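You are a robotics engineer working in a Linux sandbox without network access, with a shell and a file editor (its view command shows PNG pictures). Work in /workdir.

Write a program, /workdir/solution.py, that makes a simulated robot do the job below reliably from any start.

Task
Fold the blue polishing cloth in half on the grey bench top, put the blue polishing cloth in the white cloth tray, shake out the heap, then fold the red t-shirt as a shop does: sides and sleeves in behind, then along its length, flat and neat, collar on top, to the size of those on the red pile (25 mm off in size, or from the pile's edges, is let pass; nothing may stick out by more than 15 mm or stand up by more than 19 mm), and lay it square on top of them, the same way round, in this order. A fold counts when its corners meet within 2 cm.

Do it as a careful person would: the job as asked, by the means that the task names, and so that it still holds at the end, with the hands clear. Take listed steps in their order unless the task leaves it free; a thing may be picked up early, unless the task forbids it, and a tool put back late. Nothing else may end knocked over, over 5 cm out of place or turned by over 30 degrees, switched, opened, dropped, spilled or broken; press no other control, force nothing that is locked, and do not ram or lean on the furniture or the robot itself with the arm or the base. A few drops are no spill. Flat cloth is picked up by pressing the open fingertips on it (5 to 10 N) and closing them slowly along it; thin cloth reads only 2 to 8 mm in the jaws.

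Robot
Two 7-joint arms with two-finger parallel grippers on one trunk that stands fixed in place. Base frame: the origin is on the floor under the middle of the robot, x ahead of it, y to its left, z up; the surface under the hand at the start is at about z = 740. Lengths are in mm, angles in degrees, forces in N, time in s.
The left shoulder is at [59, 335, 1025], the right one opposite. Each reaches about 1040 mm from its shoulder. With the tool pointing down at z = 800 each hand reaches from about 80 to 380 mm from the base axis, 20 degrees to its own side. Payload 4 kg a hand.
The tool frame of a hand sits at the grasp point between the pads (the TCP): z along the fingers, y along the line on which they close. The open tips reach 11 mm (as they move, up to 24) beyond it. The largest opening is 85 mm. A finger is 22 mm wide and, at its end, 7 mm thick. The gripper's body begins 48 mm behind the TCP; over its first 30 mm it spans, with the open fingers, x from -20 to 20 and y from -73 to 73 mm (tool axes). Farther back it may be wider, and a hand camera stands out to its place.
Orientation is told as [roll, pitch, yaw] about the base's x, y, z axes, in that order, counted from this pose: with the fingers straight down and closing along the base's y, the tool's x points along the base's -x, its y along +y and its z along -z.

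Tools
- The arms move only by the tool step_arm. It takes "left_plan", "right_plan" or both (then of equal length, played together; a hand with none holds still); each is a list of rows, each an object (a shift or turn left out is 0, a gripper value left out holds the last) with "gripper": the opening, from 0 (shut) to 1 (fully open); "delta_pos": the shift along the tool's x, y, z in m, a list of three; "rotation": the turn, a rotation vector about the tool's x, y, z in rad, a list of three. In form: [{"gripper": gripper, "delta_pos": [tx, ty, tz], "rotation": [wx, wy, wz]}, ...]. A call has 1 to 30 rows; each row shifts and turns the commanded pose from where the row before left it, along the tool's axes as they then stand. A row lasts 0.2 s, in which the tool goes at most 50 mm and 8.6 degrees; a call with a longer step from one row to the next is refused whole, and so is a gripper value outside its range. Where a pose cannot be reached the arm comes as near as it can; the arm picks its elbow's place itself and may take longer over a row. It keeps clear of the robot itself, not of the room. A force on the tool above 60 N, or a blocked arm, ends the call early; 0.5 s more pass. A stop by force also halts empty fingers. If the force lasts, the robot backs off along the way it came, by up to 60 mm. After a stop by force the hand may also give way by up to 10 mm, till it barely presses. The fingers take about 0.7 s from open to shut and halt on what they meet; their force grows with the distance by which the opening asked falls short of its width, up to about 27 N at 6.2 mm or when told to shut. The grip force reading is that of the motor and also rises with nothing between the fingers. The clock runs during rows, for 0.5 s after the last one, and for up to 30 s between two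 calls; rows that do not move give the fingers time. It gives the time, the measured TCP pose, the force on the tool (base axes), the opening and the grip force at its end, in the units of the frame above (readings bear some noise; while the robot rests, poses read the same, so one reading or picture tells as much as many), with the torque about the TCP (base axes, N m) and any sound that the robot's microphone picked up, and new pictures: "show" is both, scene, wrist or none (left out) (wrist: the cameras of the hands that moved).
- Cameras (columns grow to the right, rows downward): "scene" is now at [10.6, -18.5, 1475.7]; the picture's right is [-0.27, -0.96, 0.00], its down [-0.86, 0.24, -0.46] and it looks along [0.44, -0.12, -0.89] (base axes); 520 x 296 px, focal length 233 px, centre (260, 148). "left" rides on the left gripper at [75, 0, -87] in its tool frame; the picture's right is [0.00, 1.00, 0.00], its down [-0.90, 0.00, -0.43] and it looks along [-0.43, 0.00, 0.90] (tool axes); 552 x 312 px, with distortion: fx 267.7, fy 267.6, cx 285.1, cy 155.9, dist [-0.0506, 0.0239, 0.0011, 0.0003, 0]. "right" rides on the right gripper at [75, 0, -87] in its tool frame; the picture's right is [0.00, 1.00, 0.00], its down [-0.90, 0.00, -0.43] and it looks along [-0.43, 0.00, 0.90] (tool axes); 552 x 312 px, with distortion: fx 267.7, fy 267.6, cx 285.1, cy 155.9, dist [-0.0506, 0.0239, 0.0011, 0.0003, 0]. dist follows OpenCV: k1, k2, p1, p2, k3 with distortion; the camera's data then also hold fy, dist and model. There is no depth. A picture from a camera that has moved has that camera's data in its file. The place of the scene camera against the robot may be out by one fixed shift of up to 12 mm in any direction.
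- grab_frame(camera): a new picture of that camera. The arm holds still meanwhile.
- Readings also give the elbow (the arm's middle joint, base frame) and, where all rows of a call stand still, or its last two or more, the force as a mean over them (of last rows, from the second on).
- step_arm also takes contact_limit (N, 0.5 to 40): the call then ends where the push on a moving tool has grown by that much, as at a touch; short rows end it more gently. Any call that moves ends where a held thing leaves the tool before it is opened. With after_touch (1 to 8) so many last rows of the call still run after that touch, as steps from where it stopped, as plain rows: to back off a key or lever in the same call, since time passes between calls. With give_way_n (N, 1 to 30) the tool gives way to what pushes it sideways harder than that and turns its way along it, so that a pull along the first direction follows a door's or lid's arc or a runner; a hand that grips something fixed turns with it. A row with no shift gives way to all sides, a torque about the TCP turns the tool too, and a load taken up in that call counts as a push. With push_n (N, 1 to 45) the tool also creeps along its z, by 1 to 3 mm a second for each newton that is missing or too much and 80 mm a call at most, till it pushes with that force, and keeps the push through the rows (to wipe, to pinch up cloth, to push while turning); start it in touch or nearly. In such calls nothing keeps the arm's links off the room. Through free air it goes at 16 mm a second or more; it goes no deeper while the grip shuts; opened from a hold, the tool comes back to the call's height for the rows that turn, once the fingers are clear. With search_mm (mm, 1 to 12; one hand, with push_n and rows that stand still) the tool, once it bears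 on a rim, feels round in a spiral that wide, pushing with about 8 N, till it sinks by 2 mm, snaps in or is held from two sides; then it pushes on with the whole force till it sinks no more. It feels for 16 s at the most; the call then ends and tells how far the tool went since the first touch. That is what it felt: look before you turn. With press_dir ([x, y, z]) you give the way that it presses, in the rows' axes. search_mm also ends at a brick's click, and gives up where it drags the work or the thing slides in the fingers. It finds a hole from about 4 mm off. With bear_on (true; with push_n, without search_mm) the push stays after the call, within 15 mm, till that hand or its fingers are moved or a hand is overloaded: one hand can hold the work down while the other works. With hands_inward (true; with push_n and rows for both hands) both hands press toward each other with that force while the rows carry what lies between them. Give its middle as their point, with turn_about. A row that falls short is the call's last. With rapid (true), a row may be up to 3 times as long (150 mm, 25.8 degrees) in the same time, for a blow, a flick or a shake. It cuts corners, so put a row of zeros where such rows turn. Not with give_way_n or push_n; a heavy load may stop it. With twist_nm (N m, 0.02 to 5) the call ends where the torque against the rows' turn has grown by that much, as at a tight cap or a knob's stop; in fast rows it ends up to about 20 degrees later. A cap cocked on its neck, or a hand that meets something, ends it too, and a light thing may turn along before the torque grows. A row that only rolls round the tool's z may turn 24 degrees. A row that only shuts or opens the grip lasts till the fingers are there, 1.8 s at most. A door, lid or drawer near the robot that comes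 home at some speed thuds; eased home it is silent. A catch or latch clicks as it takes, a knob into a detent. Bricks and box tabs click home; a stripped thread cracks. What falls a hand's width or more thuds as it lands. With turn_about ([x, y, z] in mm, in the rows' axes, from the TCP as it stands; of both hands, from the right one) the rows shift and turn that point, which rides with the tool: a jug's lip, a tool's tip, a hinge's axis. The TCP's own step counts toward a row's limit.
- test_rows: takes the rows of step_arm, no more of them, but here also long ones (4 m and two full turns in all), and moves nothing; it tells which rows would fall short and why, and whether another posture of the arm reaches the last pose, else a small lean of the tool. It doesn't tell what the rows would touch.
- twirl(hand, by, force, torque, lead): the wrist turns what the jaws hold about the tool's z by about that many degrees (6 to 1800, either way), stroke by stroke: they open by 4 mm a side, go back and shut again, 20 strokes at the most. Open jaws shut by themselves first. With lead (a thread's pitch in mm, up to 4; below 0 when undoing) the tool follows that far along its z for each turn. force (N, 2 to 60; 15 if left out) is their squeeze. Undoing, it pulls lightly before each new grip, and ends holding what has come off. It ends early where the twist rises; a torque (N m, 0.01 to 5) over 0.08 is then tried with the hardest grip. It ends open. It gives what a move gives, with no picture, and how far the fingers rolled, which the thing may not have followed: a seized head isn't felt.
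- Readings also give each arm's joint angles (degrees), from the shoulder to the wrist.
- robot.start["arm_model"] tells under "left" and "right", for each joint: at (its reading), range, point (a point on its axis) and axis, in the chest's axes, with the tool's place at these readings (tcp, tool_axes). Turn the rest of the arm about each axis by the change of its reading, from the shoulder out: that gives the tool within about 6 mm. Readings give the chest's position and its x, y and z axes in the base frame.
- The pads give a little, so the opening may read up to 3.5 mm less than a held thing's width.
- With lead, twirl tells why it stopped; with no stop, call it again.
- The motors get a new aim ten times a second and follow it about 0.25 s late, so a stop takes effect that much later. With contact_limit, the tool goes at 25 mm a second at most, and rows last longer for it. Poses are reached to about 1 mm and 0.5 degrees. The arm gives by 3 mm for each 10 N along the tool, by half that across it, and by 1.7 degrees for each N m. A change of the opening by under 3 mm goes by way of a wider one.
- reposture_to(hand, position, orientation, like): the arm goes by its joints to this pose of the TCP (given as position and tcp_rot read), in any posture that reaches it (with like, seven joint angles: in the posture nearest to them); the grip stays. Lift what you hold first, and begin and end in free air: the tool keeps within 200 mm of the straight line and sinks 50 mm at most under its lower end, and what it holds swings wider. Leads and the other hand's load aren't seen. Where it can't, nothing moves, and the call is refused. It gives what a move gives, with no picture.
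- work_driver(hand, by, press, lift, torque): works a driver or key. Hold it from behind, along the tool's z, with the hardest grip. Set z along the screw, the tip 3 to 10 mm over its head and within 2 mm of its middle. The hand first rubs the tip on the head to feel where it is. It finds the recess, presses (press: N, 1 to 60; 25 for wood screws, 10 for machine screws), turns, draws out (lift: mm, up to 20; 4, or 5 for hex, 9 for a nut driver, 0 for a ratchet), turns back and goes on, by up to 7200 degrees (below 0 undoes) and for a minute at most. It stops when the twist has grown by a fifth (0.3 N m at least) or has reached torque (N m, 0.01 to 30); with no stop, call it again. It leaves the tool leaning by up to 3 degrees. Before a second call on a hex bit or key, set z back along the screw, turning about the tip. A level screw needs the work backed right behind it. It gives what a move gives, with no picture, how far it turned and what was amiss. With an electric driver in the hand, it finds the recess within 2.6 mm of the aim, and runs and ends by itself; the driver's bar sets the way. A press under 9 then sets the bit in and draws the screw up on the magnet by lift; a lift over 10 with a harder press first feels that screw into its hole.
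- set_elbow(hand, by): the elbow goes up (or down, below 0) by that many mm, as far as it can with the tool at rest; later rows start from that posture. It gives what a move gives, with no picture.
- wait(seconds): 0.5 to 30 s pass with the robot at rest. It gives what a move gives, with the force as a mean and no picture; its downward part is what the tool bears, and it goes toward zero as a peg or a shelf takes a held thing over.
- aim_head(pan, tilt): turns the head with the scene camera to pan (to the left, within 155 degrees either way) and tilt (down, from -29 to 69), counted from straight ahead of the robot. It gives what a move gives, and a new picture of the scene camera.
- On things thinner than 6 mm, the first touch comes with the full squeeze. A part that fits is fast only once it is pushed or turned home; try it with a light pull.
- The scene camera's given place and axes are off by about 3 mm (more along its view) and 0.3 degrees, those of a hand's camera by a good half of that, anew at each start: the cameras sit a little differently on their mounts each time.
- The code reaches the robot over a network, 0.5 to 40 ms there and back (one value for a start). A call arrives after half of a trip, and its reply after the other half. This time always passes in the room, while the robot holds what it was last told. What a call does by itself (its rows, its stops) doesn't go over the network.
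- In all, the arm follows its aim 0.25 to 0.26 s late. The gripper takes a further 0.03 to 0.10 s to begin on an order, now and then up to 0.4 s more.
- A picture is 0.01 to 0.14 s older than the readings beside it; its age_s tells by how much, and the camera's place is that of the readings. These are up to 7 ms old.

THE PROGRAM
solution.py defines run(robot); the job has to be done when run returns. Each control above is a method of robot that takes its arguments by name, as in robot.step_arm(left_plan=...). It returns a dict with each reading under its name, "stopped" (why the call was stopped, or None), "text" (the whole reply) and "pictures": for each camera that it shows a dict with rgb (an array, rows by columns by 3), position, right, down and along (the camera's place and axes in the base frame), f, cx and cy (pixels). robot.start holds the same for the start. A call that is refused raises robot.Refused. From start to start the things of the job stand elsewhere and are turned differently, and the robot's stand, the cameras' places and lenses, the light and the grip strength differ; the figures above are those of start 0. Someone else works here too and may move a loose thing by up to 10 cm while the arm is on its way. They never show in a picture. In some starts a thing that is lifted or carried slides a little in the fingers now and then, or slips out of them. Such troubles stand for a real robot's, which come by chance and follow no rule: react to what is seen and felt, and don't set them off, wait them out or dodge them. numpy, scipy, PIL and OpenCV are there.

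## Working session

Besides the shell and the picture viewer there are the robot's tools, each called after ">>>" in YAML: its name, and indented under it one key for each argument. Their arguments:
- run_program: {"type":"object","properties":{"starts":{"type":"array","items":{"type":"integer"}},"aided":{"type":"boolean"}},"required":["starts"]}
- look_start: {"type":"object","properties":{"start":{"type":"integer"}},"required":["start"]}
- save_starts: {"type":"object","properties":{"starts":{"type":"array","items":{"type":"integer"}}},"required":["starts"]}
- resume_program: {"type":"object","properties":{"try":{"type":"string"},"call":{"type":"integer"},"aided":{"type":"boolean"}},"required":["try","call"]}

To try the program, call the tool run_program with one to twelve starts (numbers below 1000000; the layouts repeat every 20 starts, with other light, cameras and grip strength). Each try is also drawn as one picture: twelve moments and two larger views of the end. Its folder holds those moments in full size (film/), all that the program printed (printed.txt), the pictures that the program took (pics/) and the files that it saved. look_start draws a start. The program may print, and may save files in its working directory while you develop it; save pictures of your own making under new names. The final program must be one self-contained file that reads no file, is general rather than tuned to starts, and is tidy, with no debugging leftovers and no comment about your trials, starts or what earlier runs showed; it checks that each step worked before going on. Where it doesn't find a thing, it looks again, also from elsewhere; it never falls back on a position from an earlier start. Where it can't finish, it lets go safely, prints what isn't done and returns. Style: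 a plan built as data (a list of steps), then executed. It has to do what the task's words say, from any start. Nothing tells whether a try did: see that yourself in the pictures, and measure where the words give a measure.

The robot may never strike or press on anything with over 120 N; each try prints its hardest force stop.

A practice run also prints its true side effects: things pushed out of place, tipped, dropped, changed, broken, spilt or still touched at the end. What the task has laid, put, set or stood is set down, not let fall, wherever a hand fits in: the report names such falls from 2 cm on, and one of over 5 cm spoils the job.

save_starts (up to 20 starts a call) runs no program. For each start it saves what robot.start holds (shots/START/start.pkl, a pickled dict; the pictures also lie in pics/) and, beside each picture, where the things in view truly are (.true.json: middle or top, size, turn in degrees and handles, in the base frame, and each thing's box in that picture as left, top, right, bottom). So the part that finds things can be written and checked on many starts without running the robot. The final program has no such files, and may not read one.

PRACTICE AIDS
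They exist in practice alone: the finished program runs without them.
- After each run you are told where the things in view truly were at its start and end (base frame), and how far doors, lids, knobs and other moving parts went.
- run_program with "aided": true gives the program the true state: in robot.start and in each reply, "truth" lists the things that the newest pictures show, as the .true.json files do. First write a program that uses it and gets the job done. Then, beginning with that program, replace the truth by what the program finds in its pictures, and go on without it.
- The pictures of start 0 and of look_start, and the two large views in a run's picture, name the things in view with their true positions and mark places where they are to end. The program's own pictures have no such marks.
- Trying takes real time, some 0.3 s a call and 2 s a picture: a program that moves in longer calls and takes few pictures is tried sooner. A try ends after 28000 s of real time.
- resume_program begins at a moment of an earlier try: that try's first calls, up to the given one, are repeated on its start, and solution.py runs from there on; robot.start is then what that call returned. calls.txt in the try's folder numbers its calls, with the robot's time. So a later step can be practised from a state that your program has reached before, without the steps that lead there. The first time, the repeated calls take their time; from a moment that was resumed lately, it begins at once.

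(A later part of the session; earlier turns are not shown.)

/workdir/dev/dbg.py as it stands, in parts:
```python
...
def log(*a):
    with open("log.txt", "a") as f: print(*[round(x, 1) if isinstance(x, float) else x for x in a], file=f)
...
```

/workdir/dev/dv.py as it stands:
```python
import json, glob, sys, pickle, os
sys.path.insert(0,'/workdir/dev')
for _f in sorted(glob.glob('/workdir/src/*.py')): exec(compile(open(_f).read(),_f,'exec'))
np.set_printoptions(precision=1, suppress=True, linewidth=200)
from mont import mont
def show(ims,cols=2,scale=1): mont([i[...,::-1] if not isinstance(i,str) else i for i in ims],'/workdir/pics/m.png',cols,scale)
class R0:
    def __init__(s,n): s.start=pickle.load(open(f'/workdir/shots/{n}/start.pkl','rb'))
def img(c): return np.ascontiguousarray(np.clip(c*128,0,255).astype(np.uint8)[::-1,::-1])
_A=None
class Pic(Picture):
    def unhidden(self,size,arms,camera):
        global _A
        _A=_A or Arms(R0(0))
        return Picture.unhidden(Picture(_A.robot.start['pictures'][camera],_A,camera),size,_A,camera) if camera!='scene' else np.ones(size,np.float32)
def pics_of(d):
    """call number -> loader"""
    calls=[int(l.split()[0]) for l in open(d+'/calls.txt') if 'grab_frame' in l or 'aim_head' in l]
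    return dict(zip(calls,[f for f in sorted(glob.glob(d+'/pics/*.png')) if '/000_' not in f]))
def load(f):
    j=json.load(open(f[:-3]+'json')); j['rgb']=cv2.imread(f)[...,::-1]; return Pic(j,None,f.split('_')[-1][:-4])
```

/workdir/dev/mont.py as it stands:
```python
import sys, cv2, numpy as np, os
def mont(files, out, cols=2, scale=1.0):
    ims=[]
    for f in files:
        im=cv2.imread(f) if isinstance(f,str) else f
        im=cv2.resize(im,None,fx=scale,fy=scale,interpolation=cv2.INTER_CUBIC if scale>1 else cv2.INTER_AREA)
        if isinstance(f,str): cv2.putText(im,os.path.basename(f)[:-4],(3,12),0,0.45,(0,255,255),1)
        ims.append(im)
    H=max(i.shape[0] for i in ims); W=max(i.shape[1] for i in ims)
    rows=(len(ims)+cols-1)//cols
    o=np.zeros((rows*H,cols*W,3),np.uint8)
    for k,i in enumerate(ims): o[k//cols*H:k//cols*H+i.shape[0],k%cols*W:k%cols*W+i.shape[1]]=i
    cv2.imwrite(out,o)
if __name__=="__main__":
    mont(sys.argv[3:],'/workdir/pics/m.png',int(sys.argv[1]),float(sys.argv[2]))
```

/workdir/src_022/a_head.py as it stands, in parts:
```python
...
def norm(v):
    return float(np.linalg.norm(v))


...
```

```bash
cd /workdir; cat src/h_plan.py; cat dev/dbg.py dev/e16.py dev/dry.sh; cat dev/sum.sh; cat dev/bv5.py; ls runs | tail -30
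```

```text
# ---------------------------------------------------------------- the plan

# After a failure the hands let go and the work goes back by so many steps, as often as tries allows.
Step = namedtuple("Step", "task actions back tries", defaults=(0, 6))

PLAN = [
    Step("find the cloth, the tray and the pile", [ShirtJob.find_things, ShirtJob.true_up_camera], 0, 3),
    Step("fold the blue cloth in half", [ShirtJob.fold_cloth]),
    Step("put the blue cloth in the tray", [ShirtJob.fetch_tray, ShirtJob.stow_cloth, ShirtJob.check_stowed], 1),
    Step("slide the tray aside to make room", [ShirtJob.park_tray]),
    Step("shake out the heap", [ShirtJob.shake_out], 0, 12),
    Step("lay the t-shirt flat and face up", [ShirtJob.lay_flat], 1, 10),
    Step("fold its sides and sleeves in behind", [ShirtJob.fold_far_side, ShirtJob.fold_near_side], 2),
    Step("see that it is as wide as the pile", [ShirtJob.check_strip], 3),
    Step("fold it along its length and lay it on the pile", [ShirtJob.stack], 1),
    Step("pat it flat and see that it lies neat and square",
         [ShirtJob.smooth_packet, ShirtJob.check_square, ShirtJob.check_flat], 5, 4),
    Step("slide the tray back to its place", [ShirtJob.return_tray, ShirtJob.check_stowed], 0, 3),
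]


def attempt(job, actions):
    """Runs the actions. Returns what went wrong, if anything did."""
    try:
        for action in actions:
            log("STEP", action.__name__, _N[0])
            action(job)
    except (Failed, job.robot.Refused) as trouble:
        log("RESULT FAILED", action.__name__, trouble)
        return str(trouble) or "the robot refused a move"
    return None


def run(robot):
    job, failures, i = ShirtJob(robot), [0] * len(PLAN), 0
    while i < len(PLAN):
        step = PLAN[i]
        trouble = attempt(job, step.actions)
        if not trouble:
            i += 1
            continue
        print(f"Could not {step.task}: {trouble}.")
        attempt(job, [ShirtJob.let_go])
        failures[i] += 1
        if failures[i] >= step.tries or job.time_left() < 150 * step.back:
            remaining = PLAN[i:] if attempt(job, [ShirtJob.return_tray]) else PLAN[i:-1] or PLAN[2:3]
            attempt(job, [ShirtJob.let_go])
            print("Not done:", "; ".join(rest.task for rest in remaining))
            return
        i -= step.back
    print("The job is done.")


# ================================================================ development aids
import os, re, time, pickle, traceback
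np.set_printoptions(precision=0, suppress=True, linewidth=200)
_T0 = time.time()
TRUTH = {}
_N = [0]
def log(*a):
    with open("log.txt", "a") as f: print(*[round(x, 1) if isinstance(x, float) else x for x in a], file=f)
def start_no():
    m = re.search(r"start(\d+)", os.getcwd())
    return int(m.group(1)) if m else 0
def _s(x): return str(np.round(np.array(x)).astype(int).tolist()).replace(" ", "")
def _note(r):
    for t in r.get("truth") or []:
        key = t["name"]
        if "top" in t or key == "folded red t-shirt" and t["centre"][2] < 768: continue
        old, TRUTH[key] = TRUTH.get(key), t
        k = "own_corners" if "own_corners" in t else "centre"
        if old is None or np.abs(np.array(old[k]) - t[k]).max() > 2.5:
            C = np.array(t[k])
            if "blue" in key: log("   T blue gap", _s(C[0] - C[3]), _s(C[1] - C[2]), "c", _s(t["centre"]), "top", t["top_z"])
            elif key == "red t-shirt": log("   T shirt", _s(C), "neck", _s(t["neck"]), "top", t["top_z"], "open", t["lies_open"])
            elif any(w in key for w in ("tray", "shirt")): log("   T", key, _s(C), t.get("yaw"), t.get("size"))
_call = Arms.call
def _logged(self, name, **kw):
    who = [f.name for f in traceback.extract_stack()[:-1] if f.name not in ("go", "move", "run", "<module>", "<lambda>", "look") and f.name[0] != "_"][-2:]
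    try:
        r = _call(self, name, **kw)
    except Exception as e:
        log("REFUSED", name, who, e)
        raise
    _N[0] += 1
    if name != "grab_frame":
        hands = [h for h in HANDS if h + "_plan" in kw or kw.get("hand") == h]
        n = max([len(kw.get(h + "_plan", [])) for h in HANDS])
        extra = [l for l in r["text"].split("\n") if not l.startswith(("left_", "right_", "t:", "chest", "head", "pictures", "stops so far")) and "allow a turn" not in l]
        log(f"[{_N[0]} {time.time()-_T0:.0f}s t={r.get('t')}] {'/'.join(who)} {name if name != 'step_arm' else n}",
            *[f"| {h[0]} {_s(r[h+'_position'])} F{[round(v,1) for v in self.force(h).tolist()]} o{r[h+'_opening']} j{_s(r[h+'_joint angles'])}".replace(", ", ",") for h in hands],
            *["\n    ! " + l.replace("hand out of reach, approached as far as the arm can", "short").replace("(1 is at the shoulder)", "") for l in extra])
    _note(r)
    return r
Arms.call = _logged
_init = Arms.__init__
def _init2(self, robot):
    if "arm_model" not in robot.start:
        robot.start["arm_model"] = pickle.load(open("/workdir/shots/0/start.pkl", "rb"))["arm_model"]
    _note(robot.start)
    _init(self, robot)
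Arms.__init__ = _init2
_begin0 = Arms.begin
def _begin(self, *a, **k):
    c = _begin0(self, *a, **k)
    if c > float(os.environ.get("COST", 45)): log("   plan cost", round(c, 1))
    return c
Arms.begin = _begin
_search0 = Bench.search
def _search(self, what, finder, pictures=None):
    def _finder(pictures):
        z = {"pile": PILE_Z}.get(what, 744)
        name = f"v{_N[0]:03d}_{what.split()[-1].split('-')[-1]}"
        cv2.imwrite(name + ".jpg", np.clip(TopView(pictures, z).colour * 140, 0, 255).astype(np.uint8)[::-1, ::-1, ::-1], [cv2.IMWRITE_JPEG_QUALITY, 97])
        found = finder(pictures)
        b = found if isinstance(found, Box) else None if found is None else (found[0] if isinstance(found, tuple) else found).box()
        log("   see", name, *([_s(b.centre), round(heading(b.way), 1), round(b.length), round(b.width)] if b else ["NOTHING"]))
        return found
    return _search0(self, what, _finder, pictures)
Bench.search = _search

_choose0 = Arms.choose
def _choose(self, legs, halves=Arms.HALVES):
    cost, ways = _choose0(self, legs, halves)
    if cost > 45:
        a, b = ways["left"][3], ways["right"][3]
        g = (np.linalg.norm(a[:, :, None] - b[:, None], axis=-1) - Chain.RADII[:, None] - Chain.RADII).min((1, 2))
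        sh = [((x - vec(SHELF_X, SHELF_LEFT, SHELF_Z)) * vec(1, -1, 1)).min(-1) + Chain.RADII for x in (a, b)]
        log("   plan cost parts", ways["left"][0], ways["right"][0], "gap", g.min(), g.argmin(), len(g), "shelf", *[(round(s.max()), s.max(1).argmax().item()) for s in sh])
    return cost, ways
Arms.choose = _choose

def log_side(j, picture):
    a, z = np.meshgrid(np.arange(-200, 200, 400 / 350), np.arange(865, 770, -.5))
    P = j.pile.centre * (1, 1, 0) + a[..., None] * j.pile.way + z[..., None] * UP
    im = np.clip(picture.warp(picture.colour, picture.project(P)) * 120, 0, 255).astype(np.uint8)[..., ::-1].copy()
    im[10::20, ::6] = (0, 255, 0)
    cv2.imwrite(f"side{_N[0]}.jpg", im, [1, 97])

LIMIT = 4500
Bench.time_left = lambda j: 9999 if time.time() - _T0 < LIMIT else -1
#!/bin/bash
# usage: dry.sh exp starts...
cd /workdir; e=$1; shift
cat src/*.py dev/dbg.py dev/$e.py > solution.py
printf '%s\n' "$@" | OMP_NUM_THREADS=1 xargs -P2 -I{} sh -c 'python dev/fake.py {} 2>&1 | tail -8'
for n in "$@"; do echo "== $n: $(grep '^\[' /tmp/fake_start$n/log.txt | tail -1 | cut -c1-22) repost $(grep -c reposture /tmp/fake_start$n/log.txt)"; grep -v '! FAST 1[3-6]' /tmp/fake_start$n/log.txt | grep -B1 -E '! |FAILED|plan cost|NOTHING' | grep -v '^--' | sed 's/ F\[[^]]*\]//g; s/ o[0-9.]* / /g; s/ [0-9]*s t=[0-9.]*//' | cut -c1-170 | head -${LINES_MAX:-14}; done
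#!/bin/bash
r=$1; shift
for n in "$@"; do echo -n "== $n: "; sed -n "/STEP ${FROM:-}/,\$p" /workdir/runs/${r}_start$n/log.txt | grep -E 'RESULT|! ' | grep -v 'as much as was asked' | grep -E "${G:-.}" | sed -E 's/RESULT //; s/; the commanded pose.*//; s/ +/ /g; s/([0-9]{2,})\.[0-9]/\1/g; s/, /,/g' | cut -c1-${W:-100} | tr '\n' ';'; echo; done
"""sequence of blue views with the action before: bv5.py run start first count"""
import sys,re,cv2,numpy as np
from mont import mont
d=f'/workdir/runs/{sys.argv[1]}_start{sys.argv[2]}'; ims=[]; act=''; C=None; g=[]
px=lambda p:(int((538-p[1])/2-90),int((1026-p[0])/2-40))
for l in open(d+'/log.txt'):
    m=re.match(r'\[.*\] (halve|lay_by_\w+|stow_cloth|\w+)/pinch ',l)
    if m: act=m[1]
    if 'pinch/stroke' in l and ims:
        for p in re.findall(r'\| [lr] (\S+)',l): cv2.circle(ims[-1],px(eval(p)),3,(0,0,255),-1)
    if 'FAILED' in l: act+='!'
    m=re.search(r'see (v\d+_cloth)',l)
    if m:
        im=cv2.imread(f'{d}/{m[1]}.jpg')[40:240,90:300].copy()
        if not act and ims: cv2.putText(im,last,(2,12),0,.4,(0,255,255)); ims[-1]=im; continue
        last=m[1][1:4]+' '+act.split('_')[-1]; cv2.putText(im,last,(2,12),0,.4,(0,255,255)); ims.append(im); act=''
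a=int(sys.argv[3]); mont(ims[a:a+int(sys.argv[4])],'/workdir/pics/m.png',8)
020_start114
020_start115
020_start116
020_start117
020_start118
020_start119
021_start120
021_start121
021_start122
021_start123
021_start124
021_start125
021_start126
021_start127
021_start128
021_start129
021_start130
021_start131
022_start132
022_start133
022_start134
022_start135
022_start136
022_start137
022_start138
022_start139
022_start140
022_start141
022_start142
022_start143
```

```bash
cd /workdir; sed -n '/STEP fold_cloth/,$p' runs/022_start142/log.txt | sed -E 's/ j\[[^]]*\]//g; s/ [0-9]+s t=/ t=/' | cut -c1-190 | head -90; cd dev; python bv5.py 022 142 0 16
```

```text
STEP fold_cloth 17
[18 t=29.4] close_up/begin 11 | l [674,293,1089] F[0.0,0.2,-1.1] o85.2 | r [501,-325,1173] F[-0.3,-0.5,0.1] o85.2
   see v019_cloth [722,288,742] -2.1 248 248
RESULT cloth True 98.6
[20 t=32.7] pinch/begin 11 | l [725,392,892] F[0.4,-0.6,0.6] o85.2
[21 t=35.8] begin/reposture reposture_to | r [715,143,880] F[-0.1,0.4,-0.1] o85.2
[22 t=36.8] pinch/begin 1 | l [725,392,892] F[-0.1,0.4,-0.2] o85.2 | r [716,141,880] F[0.3,0.8,0.1] o85.2
[25 t=38.3] halve/pinch 4 | l [725,392,778] F[1.1,0.7,1.7] o33.1 | r [716,177,779] F[-0.1,0.3,0.2] o33.6
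[26 t=39.4] halve/pinch 3 | l [723,392,765] F[-0.4,-0.2,2.6] o33.1 | r [716,175,766] F[0.0,0.5,0.3] o33.6
[27 t=40.1] pinch/press 1 | l [724,392,765] F[-0.6,-0.1,6.8] o33.1 | r [716,175,766] F[-0.7,-0.8,4.1] o33.6
[28 t=40.9] pinch/press 1 | l [724,392,765] F[-1.4,-0.1,7.6] o33.1 | r [717,176,766] F[-1.2,0.5,4.8] o33.6
[29 t=41.6] pinch/press 1 | l [724,392,765] F[0.3,-0.4,8.1] o33.1 | r [718,176,765] F[-1.8,-1.3,7.0] o33.6
[30 t=43.9] pinch/stroke 7 | l [724,390,766] F[-1.5,-0.7,8.1] o2.6 | r [718,176,766] F[0.8,1.4,7.1] o2.7
   T blue gap [-215,9,1] [-218,8,0] c [722,288,742] top 759.0
[31 t=49.5] halve/carry 25 | l [719,271,766] F[-0.8,-2.9,-0.7] o2.6 | r [722,56,768] F[1.1,2.9,0.7] o2.5
   T blue gap [28,-5,-2] [-3,-9,-2] c [786,171,745] top 768.0
[32 t=51.8] halve/release 9 | l [707,272,933] F[-0.2,-0.1,-0.7] o24.0 | r [710,53,935] F[0.0,0.4,-0.4] o23.9
   T blue gap [26,-6,-2] [-3,-10,-2] c [785,178,743] top 762.0
[33 t=55.1] close_up/begin 12 | l [713,170,1084] F[-0.1,-0.4,0.6] o85.4 | r [500,-327,1172] F[-0.6,0.3,-0.6] o84.9
   T folded red t-shirt [521,-539,777] -101.0 [286.0, 372.0, 20.0]
   see v034_cloth [785,177,742] 1.2 123 246
RESULT cloth False 48.3
[35 t=57.4] pinch/begin 6 | l [733,70,893] F[0.3,-1.1,0.1] o85.4
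[36 t=58.7] lay_by_tip/pinch 4 | l [738,66,779] F[0.1,0.3,0.3] o43.4
[37 t=59.9] lay_by_tip/pinch 3 | l [739,65,765] F[-1.4,0.9,4.8] o43.4
[38 t=60.6] pinch/press 1 | l [739,65,765] F[-0.3,0.6,5.8] o43.9
[39 t=62.9] pinch/stroke 9 | l [740,66,767] F[0.6,0.4,4.2] o2.4
   T blue gap [26,-8,-2] [-4,-7,-2] c [778,161,743] top 761.0
[40 t=67.6] lay_by_tip/carry 17 | l [769,398,1170] F[0.0,-0.1,-1.0] o2.4
   T blue gap [-121,14,-33] [63,69,-108] c [784,401,1034] top 1181.0
[41 t=70.9] lay_by_tip/carry 10 | l [769,397,1170] F[0.3,-0.7,-0.6] o2.4
   T blue gap [-103,5,-34] [74,42,-104] c [785,398,1033] top 1181.0
[42 t=75.4] lay_by_tip/carry 19 | l [780,2,776] F[-0.5,-0.5,1.8] o2.4
   T blue gap [-60,18,-41] [-56,100,5] c [768,98,749] top 782.0
[43 t=78.3] lay_by_tip/release 10 | l [781,-24,931] F[0.6,-0.3,-1.5] o43.5
   T blue gap [-60,18,-40] [-62,94,4] c [768,98,749] top 781.0
[44 t=80.1] close_up/begin 6 | l [702,149,1086] F[0.0,0.1,0.0] o85.3 | r [500,-326,1172] F[0.1,0.3,-1.0] o84.9
   see v045_cloth [770,94,742] 22.0 121 249
[46 t=81.3] close_up/begin 2 | l [689,98,1111] F[1.4,-0.6,0.0] o85.3 | r [499,-327,1172] F[0.5,-0.6,0.1] o84.9
   see v047_cloth [773,90,742] 21.7 121 250
RESULT cloth False 47.2
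   plan cost parts 287.6 0.4 gap 357.7 0 45 shelf (-29, 2) (-238, 0)
[48 t=84.1] pinch/begin 9 | l [860,2,916] F[0.4,1.3,-0.3] o85.3
   plan cost 288.1
[49 t=85.6] lay_by_tip/pinch 14 | l [860,2,883] F[0.8,-0.1,0.1] o70.6 
    ! left short: row 4 (row 4: joint 4 at its end ; short by 18.0 mm and 5.0 degrees)
[50 t=86.4] lay_by_tip/pinch 21 | l [859,4,881] F[0.8,0.6,0.2] o43.9 
    ! left short: row 1 (row 1: joint 4 at its end ; short by 4.0 mm and 1.0 degrees)
[51 t=87.2] pinch/press 1 | l [858,2,877] F[0.5,-0.2,-0.1] o43.9
[52 t=88.1] pinch/press 1 | l [859,2,873] F[-0.1,-0.6,0.0] o43.9
[53 t=88.8] pinch/press 1 | l [859,2,869] F[-0.1,-0.7,-0.2] o43.9
[54 t=89.6] pinch/press 1 | l [859,3,864] F[1.0,-0.5,-0.5] o43.9
[55 t=90.3] pinch/press 1 | l [859,3,860] F[-0.4,0.1,0.2] o43.9
[56 t=91.0] pinch/press 1 | l [859,3,856] F[0.4,0.2,-0.3] o43.9
[57 t=93.3] pinch/stroke 9 | l [859,3,859] F[-0.1,0.6,-0.1] o0.2
RESULT FAILED fold_cloth the left hand holds nothing
STEP let_go 57
[58 t=95.6] attempt/let_go 3 | l [859,2,860] F[0.5,-0.4,-0.3] o50.0 | r [500,-326,1172] F[0.7,0.4,0.8] o50.4
[59 t=98.0] attempt/let_go 3 | l [856,4,911] F[0.0,0.2,-0.7] o50.0 | r [500,-326,1174] F[0.1,0.1,0.3] o50.4 
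    ! left short: row 3 (row 3: joint 4 at its end ; short by 29.0 mm and 0.0 degrees)
STEP fold_cloth 59
[60 t=100.6] close_up/begin 10 | l [704,95,1084] F[-0.6,0.1,-0.9] o84.8 | r [500,-327,1172] F[0.1,0.1,-0.2] o85.3
   see v061_cloth [771,92,742] 22.0 120 250
RESULT cloth False 47.0
   plan cost parts 264.3 0.4 gap 296.3 6 45 shelf (-30, 0) (-238, 0)
[62 t=104.5] pinch/begin 15 | l [852,-3,916] F[0.8,-1.0,0.2] o84.8
   plan cost 264.7
[63 t=106.1] lay_by_tip/pinch 13 | l [852,-1,882] F[0.0,-0.3,0.4] o72.3 
    ! left short: row 4 (row 4: joint 4 at its end ; short by 10.0 mm and 3.0 degrees)
[64 t=107.0] lay_by_tip/pinch 21 | l [852,0,879] F[0.8,-0.3,0.0] o44.1 
    ! left short: row 1 (row 1: joint 4 at its end ; short by 4.0 mm and 1.0 degrees)
[65 t=108.5] pinch/press 1 | l [852,0,874] F[-0.7,0.4,-0.3] o44.1
[66 t=109.2] pinch/press 1 | l [852,1,871] F[-0.7,-0.1,-0.4] o44.1
[67 t=109.9] pinch/press 1 | l [852,0,868] F[-0.3,0.5,-0.3] o44.1
[68 t=111.4] pinch/press 1 | l [852,0,864] F[-0.7,-0.1,-0.5] o44.1
[69 t=112.1] pinch/press 1 | l [852,0,860] F[-0.9,0.2,-1.0] o44.1
[70 t=112.8] pinch/press 1 | l [852,0,855] F[0.2,-0.8,-0.5] o44.1
[71 t=115.3] pinch/stroke 9 | l [851,-1,858] F[-0.2,-0.1,1.2] o0.3
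RESULT FAILED fold_cloth the left hand holds nothing
STEP let_go 71
[72 t=117.1] attempt/let_go 3 | l [851,-1,859] F[-0.1,-1.2,-0.2] o50.0 | r [500,-327,1173] F[1.0,-0.1,-0.5] o50.3
[73 t=119.1] attempt/let_go 3 | l [849,0,902] F[0.3,-0.2,0.3] o50.0 | r [500,-326,1174] F[-0.5,-0.5,-0.3] o50.3 
    ! left short: row 2 (row 2: joint 4 at its end ; short by 10.0 mm and 0.0 degrees)
STEP fold_cloth 73
[74 t=122.9] close_up/begin 16 | l [702,99,1085] F[0.2,0.7,0.0] o85.1 | r [500,-326,1172] F[0.3,0.1,0.8] o82.9
   see v075_cloth [772,93,742] 21.7 121 250
RESULT cloth False 47.0
   plan cost parts 273.7 0.4 gap 319.0 5 45 shelf (-33, 0) (-238, 0)
[76 t=126.6] pinch/begin 14 | l [856,3,918] F[-0.4,0.1,0.4] o85.1
   plan cost 274.2
```

View /workdir/pics/m.png

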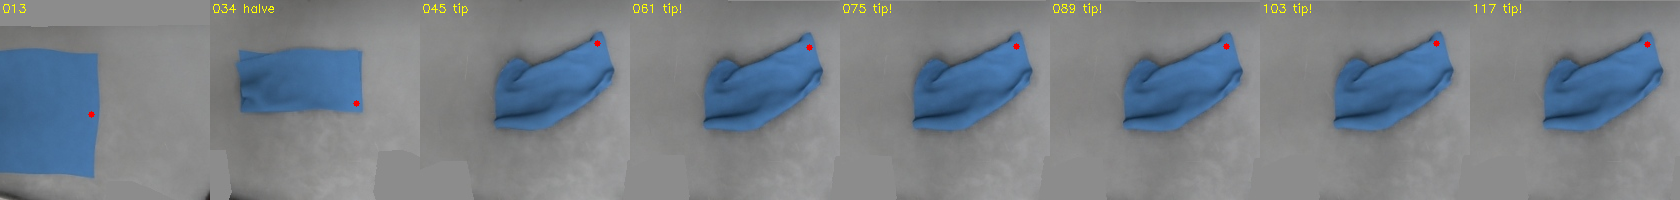

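```bash
cd /workdir; for r in 017 018 019 020 021 022; do for d in runs/${r}_start*; do echo -n "${d#runs/}: "; grep -A2 -m1 'halve/release' $d/log.txt | grep -m1 'T blue' | cut -c14-45 | tr '\n' ' '; grep -B1 -m1 'halve/release' $d/log.txt | grep -m1 'T blue' | cut -c14-40 | tr '\n' ' '; grep -c 'RESULT cloth' $d/log.txt; done; done | sed 's/ c \[[0-9,]*\]*//g' | column -c 200; ls dev; cat dev/e15.py
```

```text
base0.py
bs.sh
bstat.py
bv.py
bv2.py
bv3.py
bv4.py
bv5.py
bv6.py
dbg.py
dry.sh
dstat.py
dstat2.py
dstat3.py
dv.py
e10.py
e11.py
e12.py
e13.py
e14.py
e15.py
e16.py
e2.py
e3.py
e4.py
e5.py
e6.py
e7.py
e8.py
e9.py
ed.py
fake.py
fv.sh
hv.py
k1.py
k2.py
k3.py
lib.py
lv.py
mont.py
pv.py
sum.sh
sv.sh
t1.py
t10.py
t11.py
t12.py
t13.py
t14.py
t15.py
t16.py
t17.py
t18.py
t19.py
t2.py
t20.py
t21.py
t22.py
t23.py
t24.py
t25.py
t3.py
t4.py
t5.py
t6.py
t7.py
t8.py
t9.py
tv.py
uv.sh
va.py
views.py
vis.py
wv.py

_v = start_no() % 12
def log_side(j, picture): pass
LIMIT = 1900
PATHS = {
 "arc": [(890, 420, 815, 80, 22), (720, 410, 745, 68, 46), (575, 335, 670, 50, 46), (480, 140, 450, 35, 48)],
 "line": [(885, 430, 810, 80, 22), (700, 196, 670, 70, 42), (521, -31, 330, 45, 48)],
 "bow": [(890, 390, 815, 80, 22), (720, 420, 750, 68, 46), (560, 400, 690, 50, 46), (480, 300, 630, 38, 48), (430, 60, 360, 25, 48)],
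 "edge": [(650, 650, 825, 75, 35), (650, 650, 650, 60, 45), (600, 470, 630, 50, 48), (470, 80, 330, 30, 48)]}
def draws(j):
    j.shirt = j.find_shirt()
    tip = j.shirt.farthest_from(j.shirt.centre)
    for grip in range(1 if "fake" in os.getcwd() else 9):
        p = at(j.shirt.inside(tip, 18)); R = j.reaching("left", p)
        end = vec(325, -280, BENCH_Z + 10); end[1] += max(0, 100 - j.pile.outside(end))
        for k in range(4):
            if time.time() - _T0 > LIMIT: return j.let_go()
            name = list(PATHS)[(k + _v // 2 + grip) % 4]
            path = [leg(v, left=j.holding("left", vec(x, y, BENCH_Z + z), t)) for x, y, z, t, v in PATHS[name]] + [leg(left=j.holding("left", end, 25))]
            up = [leg(left=tips_at(vec(min(p[0], 700), p[1], BENCH_Z + 200), R)),
                  leg(left=j.holding("left", vec(600, (p[1] + 300) / 2, BENCH_Z + 620), 55)),
                  leg(left=j.holding("left", vec(690, 320, BENCH_Z + 830), 80, 0))]
            if k == 0: j.pinch({"left": Grip(p, R, 50)}, up + path)
            j.carry(*up[k > 0:], path[0])
            T = TRUTH.get("red t-shirt")
            if T: D1 = np.linalg.norm(np.array(T["own_corners"] + [T["neck"]]) - j.tips("left"), axis=1)
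            j.carry(*path[1:])
            if T:
                T = TRUTH["red t-shirt"]; C = np.array(T["own_corners"] + [T["neck"]]); i = D1.argmax()
                log("RESULT draw", name, "hHSsN"[D1.argmin()], round(D1[i]), round(norm(C[i] - j.tips("left")) - D1[i]), C[i])
                pic = j.snap("scene")
                cv2.imwrite(f"d{_N[0]:03d}_{name}.jpg", np.clip(TopView(pic, 744).colour * 140, 0, 255).astype(np.uint8)[::-1, ::-1, ::-1])
            p = end
        j.release({"left": flat(end - vec(500, 130, 0))}, 50)
        j.shirt = shirt = j.find_shirt()
        tips = max(itertools.combinations(shirt.corners(1), 2), key=lambda pair: norm(pair[0] - pair[1]))
        log("RESULT span", norm(tips[0] - tips[1]))
        tip = shirt.farthest_from(end)
        if grip == 0 and _v % 2 and T:
            C = np.array(TRUTH["red t-shirt"]["own_corners"])[[1, 3]]
            d = np.linalg.norm((shirt.edge[:, None] - C)[..., :2], axis=2); tip = shirt.edge[d.min(1).argmin()]
PLAN[4:] = [Step("draws", [draws])]
class Stop(Exception): pass
def _stop(*a): raise Stop()
ClothJob.open_cloth = _stop
_run = run
def run(robot):
    try: _run(robot)
    except Stop: log("RESULT stop")bash: column: command not found
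```

```bash
cd /workdir; for r in 017 018 019 020 021 022; do echo -n "$r: "; for d in runs/${r}_start*; do echo -n "${d#runs/${r}_start}:"; sed -n '1,/halve\/release/p' $d/log.txt | grep 'T blue' | tail -1 | sed -E 's/.*gap \[([-0-9]*),.*\] \[([-0-9]*),.*\] c.*/\1,\2/' | tr '\n' ' '; done; echo; done; cat dev/e14.py; cat dev/bstat.py
```

```text
017: 72:-5,-1 73:3,0 74:5,1 75:3,1 76:5,1 77:1,3 78:5,-2 79:5,-1 80:5,2 81:-31,-3 82:4,-2 83:-252,-253 
018: 84:4,1 85:5,-2 86:2,-2 87:5,0 88:4,2 89:3,-3 90:4,4 91:4,0 92:5,-1 93:-28,-2 94:2,-2 95:5,1 
019: 100:4,-1 101:4,-2 102:5,-2 103:5,0 104:5,-2 105:6,-1 106:4,0 107:4,1 96:4,0 97:5,-1 98:2,-2 99:4,0 
020: 108:3,1 109:4,2 110:4,-5 111:2,1 112:3,1 113:3,3 114:4,-2 115:6,3 116:5,-4 117:-11,-1 118:-21,3 119:5,-1 
021: 120:3,-2 121:4,-1 122:4,-3 123:5,-2 124:3,-1 125:4,0 126:5,-1 127:-30,-2 128:4,0 129:5,-3 130:-22,0 131:-20,1 
022: 132:5,-3 133:4,0 134:4,0 135:3,-2 136:2,2 137:7,-2 138:4,-3 139:4,0 140:4,0 141:6,-3 142:28,-3 143:6,0 

_v = start_no() % 12

def log_side(j, picture):
    a, z = np.meshgrid(np.arange(-200, 200, 400 / 350), np.arange(865, 770, -.5))
    P = j.pile.centre * (1, 1, 0) + a[..., None] * j.pile.way + z[..., None] * UP
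    im = np.clip(picture.warp(picture.colour, picture.project(P)) * 120, 0, 255).astype(np.uint8)[..., ::-1].copy()
    im[10::20, ::6] = (0, 255, 0)
    cv2.imwrite(f"side{_N[0]}.jpg", im, [1, 97])

LIMIT = 4500
Bench.time_left = lambda j: 9999 if time.time() - _T0 < LIMIT else -1
def check(j):
    for f in (j.check_square, j.check_flat):
        try: f()
        except Failed as e: pass
def X(j):
    rows = np.linspace(10, j.pile.length / 2 - 35, 5)
    j.pat([(a, 90, 22) for a in rows] + [(a, 25, 28) for a in rows[::-1]] + [(a, -65, 50) for a in rows])
def Y(j):
    pile = j.pile
    R = j.reaching("right", pile.centre, heading(pile.way))
    def over(a, l, height, speed=48.0):
        p = pile.point(a, l) + height * UP
        return leg(speed, right=tips_at(p, j.nearest("right", p, R), 30))
    a = pile.length / 2 - 42
    places = [(a, 103, 11, 2), (a, -103, 9, 0)]
    j.begin([leg(left=j.watching("left"), **over(a, 103, 160)["poses"])] + [over(a, l, 15) for a, l, _, _ in places])
    for a, l, da, dl in places:
        j.move(over(a, l, 62), over(a, l, 16, 17))
        j.move(over(a + da, l + dl, 16, 4))
        j.move(over(a + da, l + dl, 62, 25))
    j.move(over(a, l, 160))
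PLAN[9] = PLAN[9]._replace(actions=[ShirtJob.smooth_packet, check, [X, Y][_v % 2], check, [Y, X][_v % 2], ShirtJob.check_square, ShirtJob.check_flat])
import glob,re,sys
for d in sorted(glob.glob('/workdir/runs/%s_start*'%sys.argv[1])):
    try: L=open(d+'/log.txt').read().split('\n')
    except: continue
    out=[]; gap=None; st=0
    for i,l in enumerate(L):
        if 'T blue gap' in l: gap=re.sub(r',-?\d+\]',']',l.split()[3]+l.split()[4])+' '+l.split()[-1][:3]
        if st==0 and re.search(r'(halve|fold_cloth)/carry',l):
            j=i-1
            while 'pinch' not in L[j]: j-=1
            out+=[' '.join(f'{a},{b} o{o}' for a,b,o in re.findall(r'\[(\d+),(\d+),\d+\] F\S+ o(\S+)',L[j]))]; st=1
        elif st==1 and 'see v' in l: out+=[gap]; st=2
        elif st==2 and re.search(r'stow_cloth/carry',l):
            j=i-1
            while 'pinch' not in L[j]: j-=1
            out+=['/'.join(re.findall(r' o(\d\S+)',L[j]))]; st=3
        elif st==3 and 'see v' in l: out+=[gap]; break
    if out: print(d[14:].replace('_start',':'),' | '.join(map(str,out)))
```

```bash
cd /workdir; ls runs/021_start127 | head -30; head -c 600 runs/021_start127/calls.txt; ls -t dev | head -8; cat dev/t25.py; grep -m3 'T blue' runs/022_start142/log.txt; grep -E 'pinch/stroke' runs/022_start142/log.txt | head -1
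```

```text
calls.txt
d083_edge.jpg
d087_arc.jpg
d091_line.jpg
d096_bow.jpg
d111_arc.jpg
d115_line.jpg
d120_bow.jpg
d124_edge.jpg
d138_line.jpg
film
film.png
log.txt
pics
printed.txt
solution.py
v005_pile.jpg
v007_pile.jpg
v011_cloth.jpg
v011_tray.jpg
v013_cloth.jpg
v015_cloth.jpg
v017_cloth.jpg
v032_cloth.jpg
v034_tray.jpg
v042_tray.jpg
v044_cloth.jpg
v058_cloth.jpg
v058_tray.jpg
v060_tray.jpg
1 1.2 s aim_head
2 4.5 s step_arm
3 4.6 s grab_frame
4 4.6 s grab_frame
5 4.6 s grab_frame
6 7.8 s step_arm
7 7.8 s grab_frame
8 10.6 s step_arm
9 10.6 s grab_frame
10 10.6 s grab_frame
11 10.7 s grab_frame
12 13.2 s step_arm
13 13.3 s grab_frame
14 18.6 s step_arm
15 18.6 s grab_frame
16 21.6 s step_arm
17 21.6 s grab_frame
18 24.9 s step_arm
19 28.0 s reposture_to
20 28.8 s step_arm
21 28.8 s grab_frame
22 28.8 s grab_frame
23 30.4 s step_arm
24 31.4 s step_arm
25 32.1 s step_arm
26 32.8 s step_arm
27 33.6 s step_arm
28 35.7 s step_arm
29 41.3 s step_arm
30 44.4 s step_arm
31 47.5 s step_armlv.py
e16.py
t25.py
t24.py
t23.py
t22.py
bv6.py
e15.py
from dv import *
rows=[r for r in pickle.load(open('/tmp/faces.pkl','rb')) if r[6]<40]; S={True:[],False:[]}
for r in rows:
    red=r[7][::2,::2,0]; dark=ndimage.grey_closing(red,5)/red-1
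    side=np.arange(-44,45,4.); best=0
    for depth in range(62,96,2):
        for shift in range(-12,13,3):
            a=-depth*(1-np.abs(side/68)**2.4); b=side+shift
            best=max(best,np.percentile(ndimage.map_coordinates(dark,[(20-a)/2,(110-b)/2],order=1),25))
    S[bool(r[4])].append(int(best*1000))
for k in S: print(k,sorted(S[k]))
   T blue gap [-252,7,1] [-253,7,0] c [722,288,741] top 743.0
   T blue gap [-215,9,1] [-218,8,0] c [722,288,742] top 759.0
   T blue gap [28,-5,-2] [-3,-9,-2] c [786,171,745] top 768.0
[30 60s t=43.9] pinch/stroke 7 | l [724,390,766] F[-1.5,-0.7,8.1] o2.6 j[2,65,19,51,-19,67,-74] | r [718,176,766] F[0.8,1.4,7.1] o2.7 j[19,83,-22,28,-26,54,83]
```

```bash
cd /workdir; cat > dev/t26.py <<'E'
import glob,re,numpy as np,sys
rows=[]
for d in sorted(glob.glob('runs/0*_start*')):
    if d[5:8]<sys.argv[1]: continue
    try: L=open(d+'/log.txt').read().split('\n')
    except: continue
    g=[l for l in L if 'T blue gap' in l]
    i=next((i for i,l in enumerate(L) if 'halve/release' in l),None)
    if i is None or not g: continue
    a=np.array(eval(g[0].split()[3]))+eval(g[0].split()[4]); u=-a[:2]/np.linalg.norm(a[:2]); v=np.array([-u[1],u[0]])
    s=[l for l in L[:i] if 'pinch/stroke' in l][0]
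    j=L.index(s); c=np.array(eval([l for l in L[:j] if 'T blue gap' in l][-1].split()[6]))[:2]
    P=[np.array(eval(p))[:2]-c for p in re.findall(r'\| [lr] (\S+)',s)]
    F=re.findall(r'F(\S+)',s); o=re.findall(r' o(\d\S+)',s)
    e=[l for l in L[:i] if 'T blue gap' in l][-1].split(); m=L[j+1].split()
    rows.append((P[0]@u,f"{d[5:].replace('_start',':')} L {P[0]@u:.1f} {P[0]@v:.0f} R {P[1]@u:.1f} o{o[0]} F{F[0]} {eval(m[3])[0] if m[0]=='T' else ''} top {m[-1][:3]} -> {eval(e[3])[0]} {eval(e[4])[0]}"))
for r in sorted(rows): print(r[1])
E
python dev/t26.py 016
```

```text
016:62 L -8.9 104 R -8.0 o6.9 F[0.8,-1.8,9.0] -186 top 759 -> -35 -4
021:127 L -4.9 103 R -1.9 o2.0 F[0.0,0.0,7.0] -215 top 757 -> -30 -2
019:98 L -4.8 102 R -1.0 o2.5 F[-0.4,-0.4,9.0] -214 top 756 -> 2 -2
021:130 L -3.9 106 R -2.9 o2.4 F[-0.3,-0.4,5.8] -217 top 755 -> -22 0
021:131 L -3.9 106 R -2.9 o2.1 F[0.7,0.3,8.4] -214 top 756 -> -20 1
016:68 L -3.9 105 R -2.9 o2.3 F[0.2,-0.2,7.7] -204 top 763 -> 4 -4
019:106 L -3.9 105 R -0.9 o2.5 F[0.3,1.7,9.0] -217 top 757 -> 4 0
017:72 L -3.9 104 R -4.9 o2.3 F[0.4,-0.2,9.1] -211 top 755 -> -5 -1
017:81 L -3.9 103 R -2.9 o2.0 F[-1.2,0.0,6.0] -216 top 756 -> -31 -3
020:118 L -3.8 102 R -2.9 o2.1 F[-1.1,0.0,8.8] -212 top 756 -> -21 3
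020:113 L -3.1 103 R -1.7 o2.3 F[-0.1,0.7,7.1] -214 top 755 -> 3 3
021:123 L -3.0 109 R -1.0 o2.5 F[-0.9,0.5,7.0] -218 top 755 -> 5 -2
021:121 L -2.9 106 R -1.9 o2.4 F[-1.3,0.2,8.5] -216 top 756 -> 4 -1
018:86 L -2.9 105 R -3.9 o2.0 F[0.8,0.9,6.6] -218 top 757 -> 2 -2
019:102 L -2.9 105 R -2.9 o2.5 F[-1.2,-0.9,6.2] -218 top 757 -> 5 -2
020:108 L -2.9 105 R -0.9 o2.7 F[1.2,-0.6,8.2] -218 top 756 -> 3 1
020:109 L -2.9 105 R -4.9 o2.2 F[0.7,0.3,7.2] -215 top 756 -> 4 2
020:114 L -2.9 105 R -2.9 o2.5 F[-1.5,1.6,6.6] -219 top 756 -> 4 -2
018:91 L -2.9 104 R -0.8 o2.5 F[0.1,0.3,7.7] -218 top 756 -> 4 0
019:107 L -2.9 104 R -3.9 o2.3 F[-0.3,0.2,6.5] -217 top 756 -> 4 1
020:112 L -2.9 104 R 1.1 o2.5 F[-0.8,0.6,7.8] -217 top 756 -> 3 1
020:115 L -2.9 104 R -0.9 o2.4 F[-0.8,-0.8,8.2] -218 top 756 -> 6 3
020:117 L -2.9 104 R -1.9 o2.5 F[-1.0,0.5,9.6] -211 top 756 -> -11 -1
021:125 L -2.9 104 R 0.0 o2.2 F[0.5,0.1,6.8] -214 top 756 -> 4 0
021:122 L -2.9 103 R 1.1 o2.6 F[0.6,1.7,6.8] -215 top 755 -> 4 -3
021:120 L -2.8 102 R -5.9 o2.4 F[-1.2,0.6,8.2] -219 top 758 -> 3 -2
018:87 L -2.8 100 R -1.9 o2.4 F[-0.6,0.4,8.1] -218 top 755 -> 5 0
017:73 L -2.1 105 R -1.8 o2.3 F[-1.4,0.5,9.1] -217 top 756 -> 3 0
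017:78 L -2.0 107 R -1.9 o2.4 F[0.8,-0.2,7.4] -216 top 756 -> 5 -2
017:74 L -1.9 106 R 1.0 o2.5 F[0.0,0.3,8.3] -218 top 756 -> 5 1
020:110 L -1.9 106 R 0.1 o2.3 F[0.0,-0.8,7.7] -218 top 755 -> 4 -5
021:126 L -1.9 106 R -3.9 o2.2 F[-0.3,0.8,9.0] -218 top 756 -> 5 -1
021:129 L -1.9 106 R 0.1 o2.3 F[1.3,-1.1,7.4] -217 top 755 -> 5 -3
016:61 L -1.9 105 R -3.0 o2.2 F[0.8,-0.5,7.2] -217 top 758 -> 6 -3
017:80 L -1.9 105 R -0.9 o2.4 F[1.4,-1.2,6.4] -216 top 757 -> 5 2
019:104 L -1.9 105 R 1.1 o2.3 F[-0.5,-0.9,8.5] -218 top 756 -> 5 -2
019:97 L -1.9 105 R -2.0 o2.8 F[-1.1,-1.3,8.2] -217 top 756 -> 5 -1
022:141 L -1.9 105 R -0.9 o2.6 F[-1.1,0.7,7.2] -218 top 756 -> 6 -3
019:101 L -1.9 104 R -1.9 o2.5 F[-2.3,0.5,9.2] -217 top 757 -> 4 -2
019:105 L -1.9 104 R -2.9 o2.3 F[0.9,-0.3,8.5] -217 top 756 -> 6 -1
019:96 L -1.9 104 R -2.9 o2.5 F[0.9,-0.8,6.4] -214 top 755 -> 4 0
020:111 L -1.9 104 R 1.1 o2.4 F[-0.5,0.1,8.3] -218 top 755 -> 2 1
021:124 L -1.9 104 R -1.9 o3.0 F[0.0,0.7,5.5] -217 top 756 -> 3 -1
018:94 L -1.9 103 R 0.1 o2.5 F[-0.3,0.2,7.2] -218 top 755 -> 2 -2
022:133 L -1.2 108 R -3.6 o2.4 F[-0.3,0.1,7.9] -218 top 757 -> 4 0
018:85 L -1.0 108 R 1.0 o2.7 F[-0.3,0.8,7.6] -217 top 757 -> 5 -2
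021:128 L -0.9 106 R -2.9 o2.4 F[-0.6,0.7,7.6] -218 top 756 -> 4 0
019:103 L -0.9 105 R 0.1 o2.2 F[-0.2,-1.4,8.6] -217 top 757 -> 5 0
016:64 L -0.9 104 R 2.0 o2.6 F[0.2,-0.1,7.3] -218 top 759 -> 6 0
017:75 L -0.9 104 R -1.9 o2.2 F[0.4,0.6,8.5] -217 top 756 -> 3 1
017:79 L -0.9 104 R -0.9 o2.4 F[0.4,0.5,8.7] -218 top 756 -> 5 -1
020:116 L -0.9 104 R -1.9 o2.4 F[-1.0,-1.2,9.1] -215 top 757 -> 5 -4
022:132 L -0.9 104 R -1.0 o2.4 F[-1.4,0.6,7.6] -217 top 757 -> 5 -3
022:136 L -0.9 104 R -0.9 o2.1 F[-0.7,-0.7,6.3] -218 top 755 -> 2 2
022:139 L -0.9 104 R -2.9 o2.5 F[-1.7,-1.1,9.2] -219 top 756 -> 4 0
017:82 L -0.9 103 R 0.1 o2.4 F[-0.5,0.7,6.2] -218 top 756 -> 4 -2
018:90 L -0.9 103 R 1.1 o2.5 F[0.4,1.2,6.8] -217 top 757 -> 4 4
019:99 L -0.9 103 R 0.1 o2.4 F[-0.1,1.4,8.4] -219 top 756 -> 4 0
022:134 L -0.9 103 R -0.9 o2.4 F[-0.2,1.6,6.9] -219 top 756 -> 4 0
022:140 L -0.9 103 R -0.9 o2.4 F[-1.0,-0.2,6.5] -218 top 756 -> 4 0
017:77 L -0.8 102 R -1.9 o2.5 F[-0.6,-1.2,6.7] -220 top 756 -> 1 3
018:89 L -0.8 102 R 1.1 o2.3 F[0.8,1.2,7.3] -219 top 755 -> 3 -3
022:135 L -0.8 102 R -2.9 o2.4 F[-1.3,0.3,8.2] -216 top 757 -> 3 -2
022:142 L -0.8 102 R -0.9 o2.6 F[-1.5,-0.7,8.1] -215 top 759 -> 28 -3
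019:100 L 0.1 106 R 0.1 o2.6 F[0.0,0.1,8.7] -219 top 755 -> 4 -1
020:119 L 0.1 106 R -0.9 o2.1 F[-1.3,0.3,8.5] -218 top 756 -> 5 -1
018:84 L 0.1 105 R 0.0 o2.3 F[-2.1,-0.5,8.1] -218 top 755 -> 4 1
018:92 L 0.1 105 R 0.0 o2.6 F[-1.1,0.3,8.4] -218 top 760 -> 5 -1
022:138 L 0.1 105 R 0.1 o2.5 F[-0.8,0.5,9.6] -219 top 757 -> 4 -3
022:143 L 0.1 104 R 0.1 o2.6 F[-0.2,1.4,6.4] -217 top 756 -> 6 0
016:71 L 0.1 103 R 2.0 o2.5 F[-0.2,0.9,10.3] -197 top 766 -> 3 -24
017:76 L 0.2 101 R -0.8 o2.7 F[0.0,-0.1,8.3] -218 top 756 -> 5 1
018:95 L 1.1 106 R -1.0 o2.7 F[-1.1,1.2,8.1] -218 top 755 -> 5 1
022:137 L 1.1 105 R -0.9 o2.3 F[-0.7,-0.2,6.9] -218 top 757 -> 7 -2
016:65 L 1.1 104 R 0.0 o2.3 F[-1.5,1.0,7.2] -197 top 765 -> 4 -4
018:88 L 1.2 102 R 1.1 o2.1 F[-1.9,-0.7,9.2] -217 top 757 -> 4 2
016:70 L 2.2 102 R 2.1 o2.3 F[-1.2,-1.1,9.3] -221 top 753 -> -5 -12
018:93 L 4.1 105 R 0.0 o3.6 F[-0.2,-0.3,8.4] -221 top 755 -> -28 -2
```

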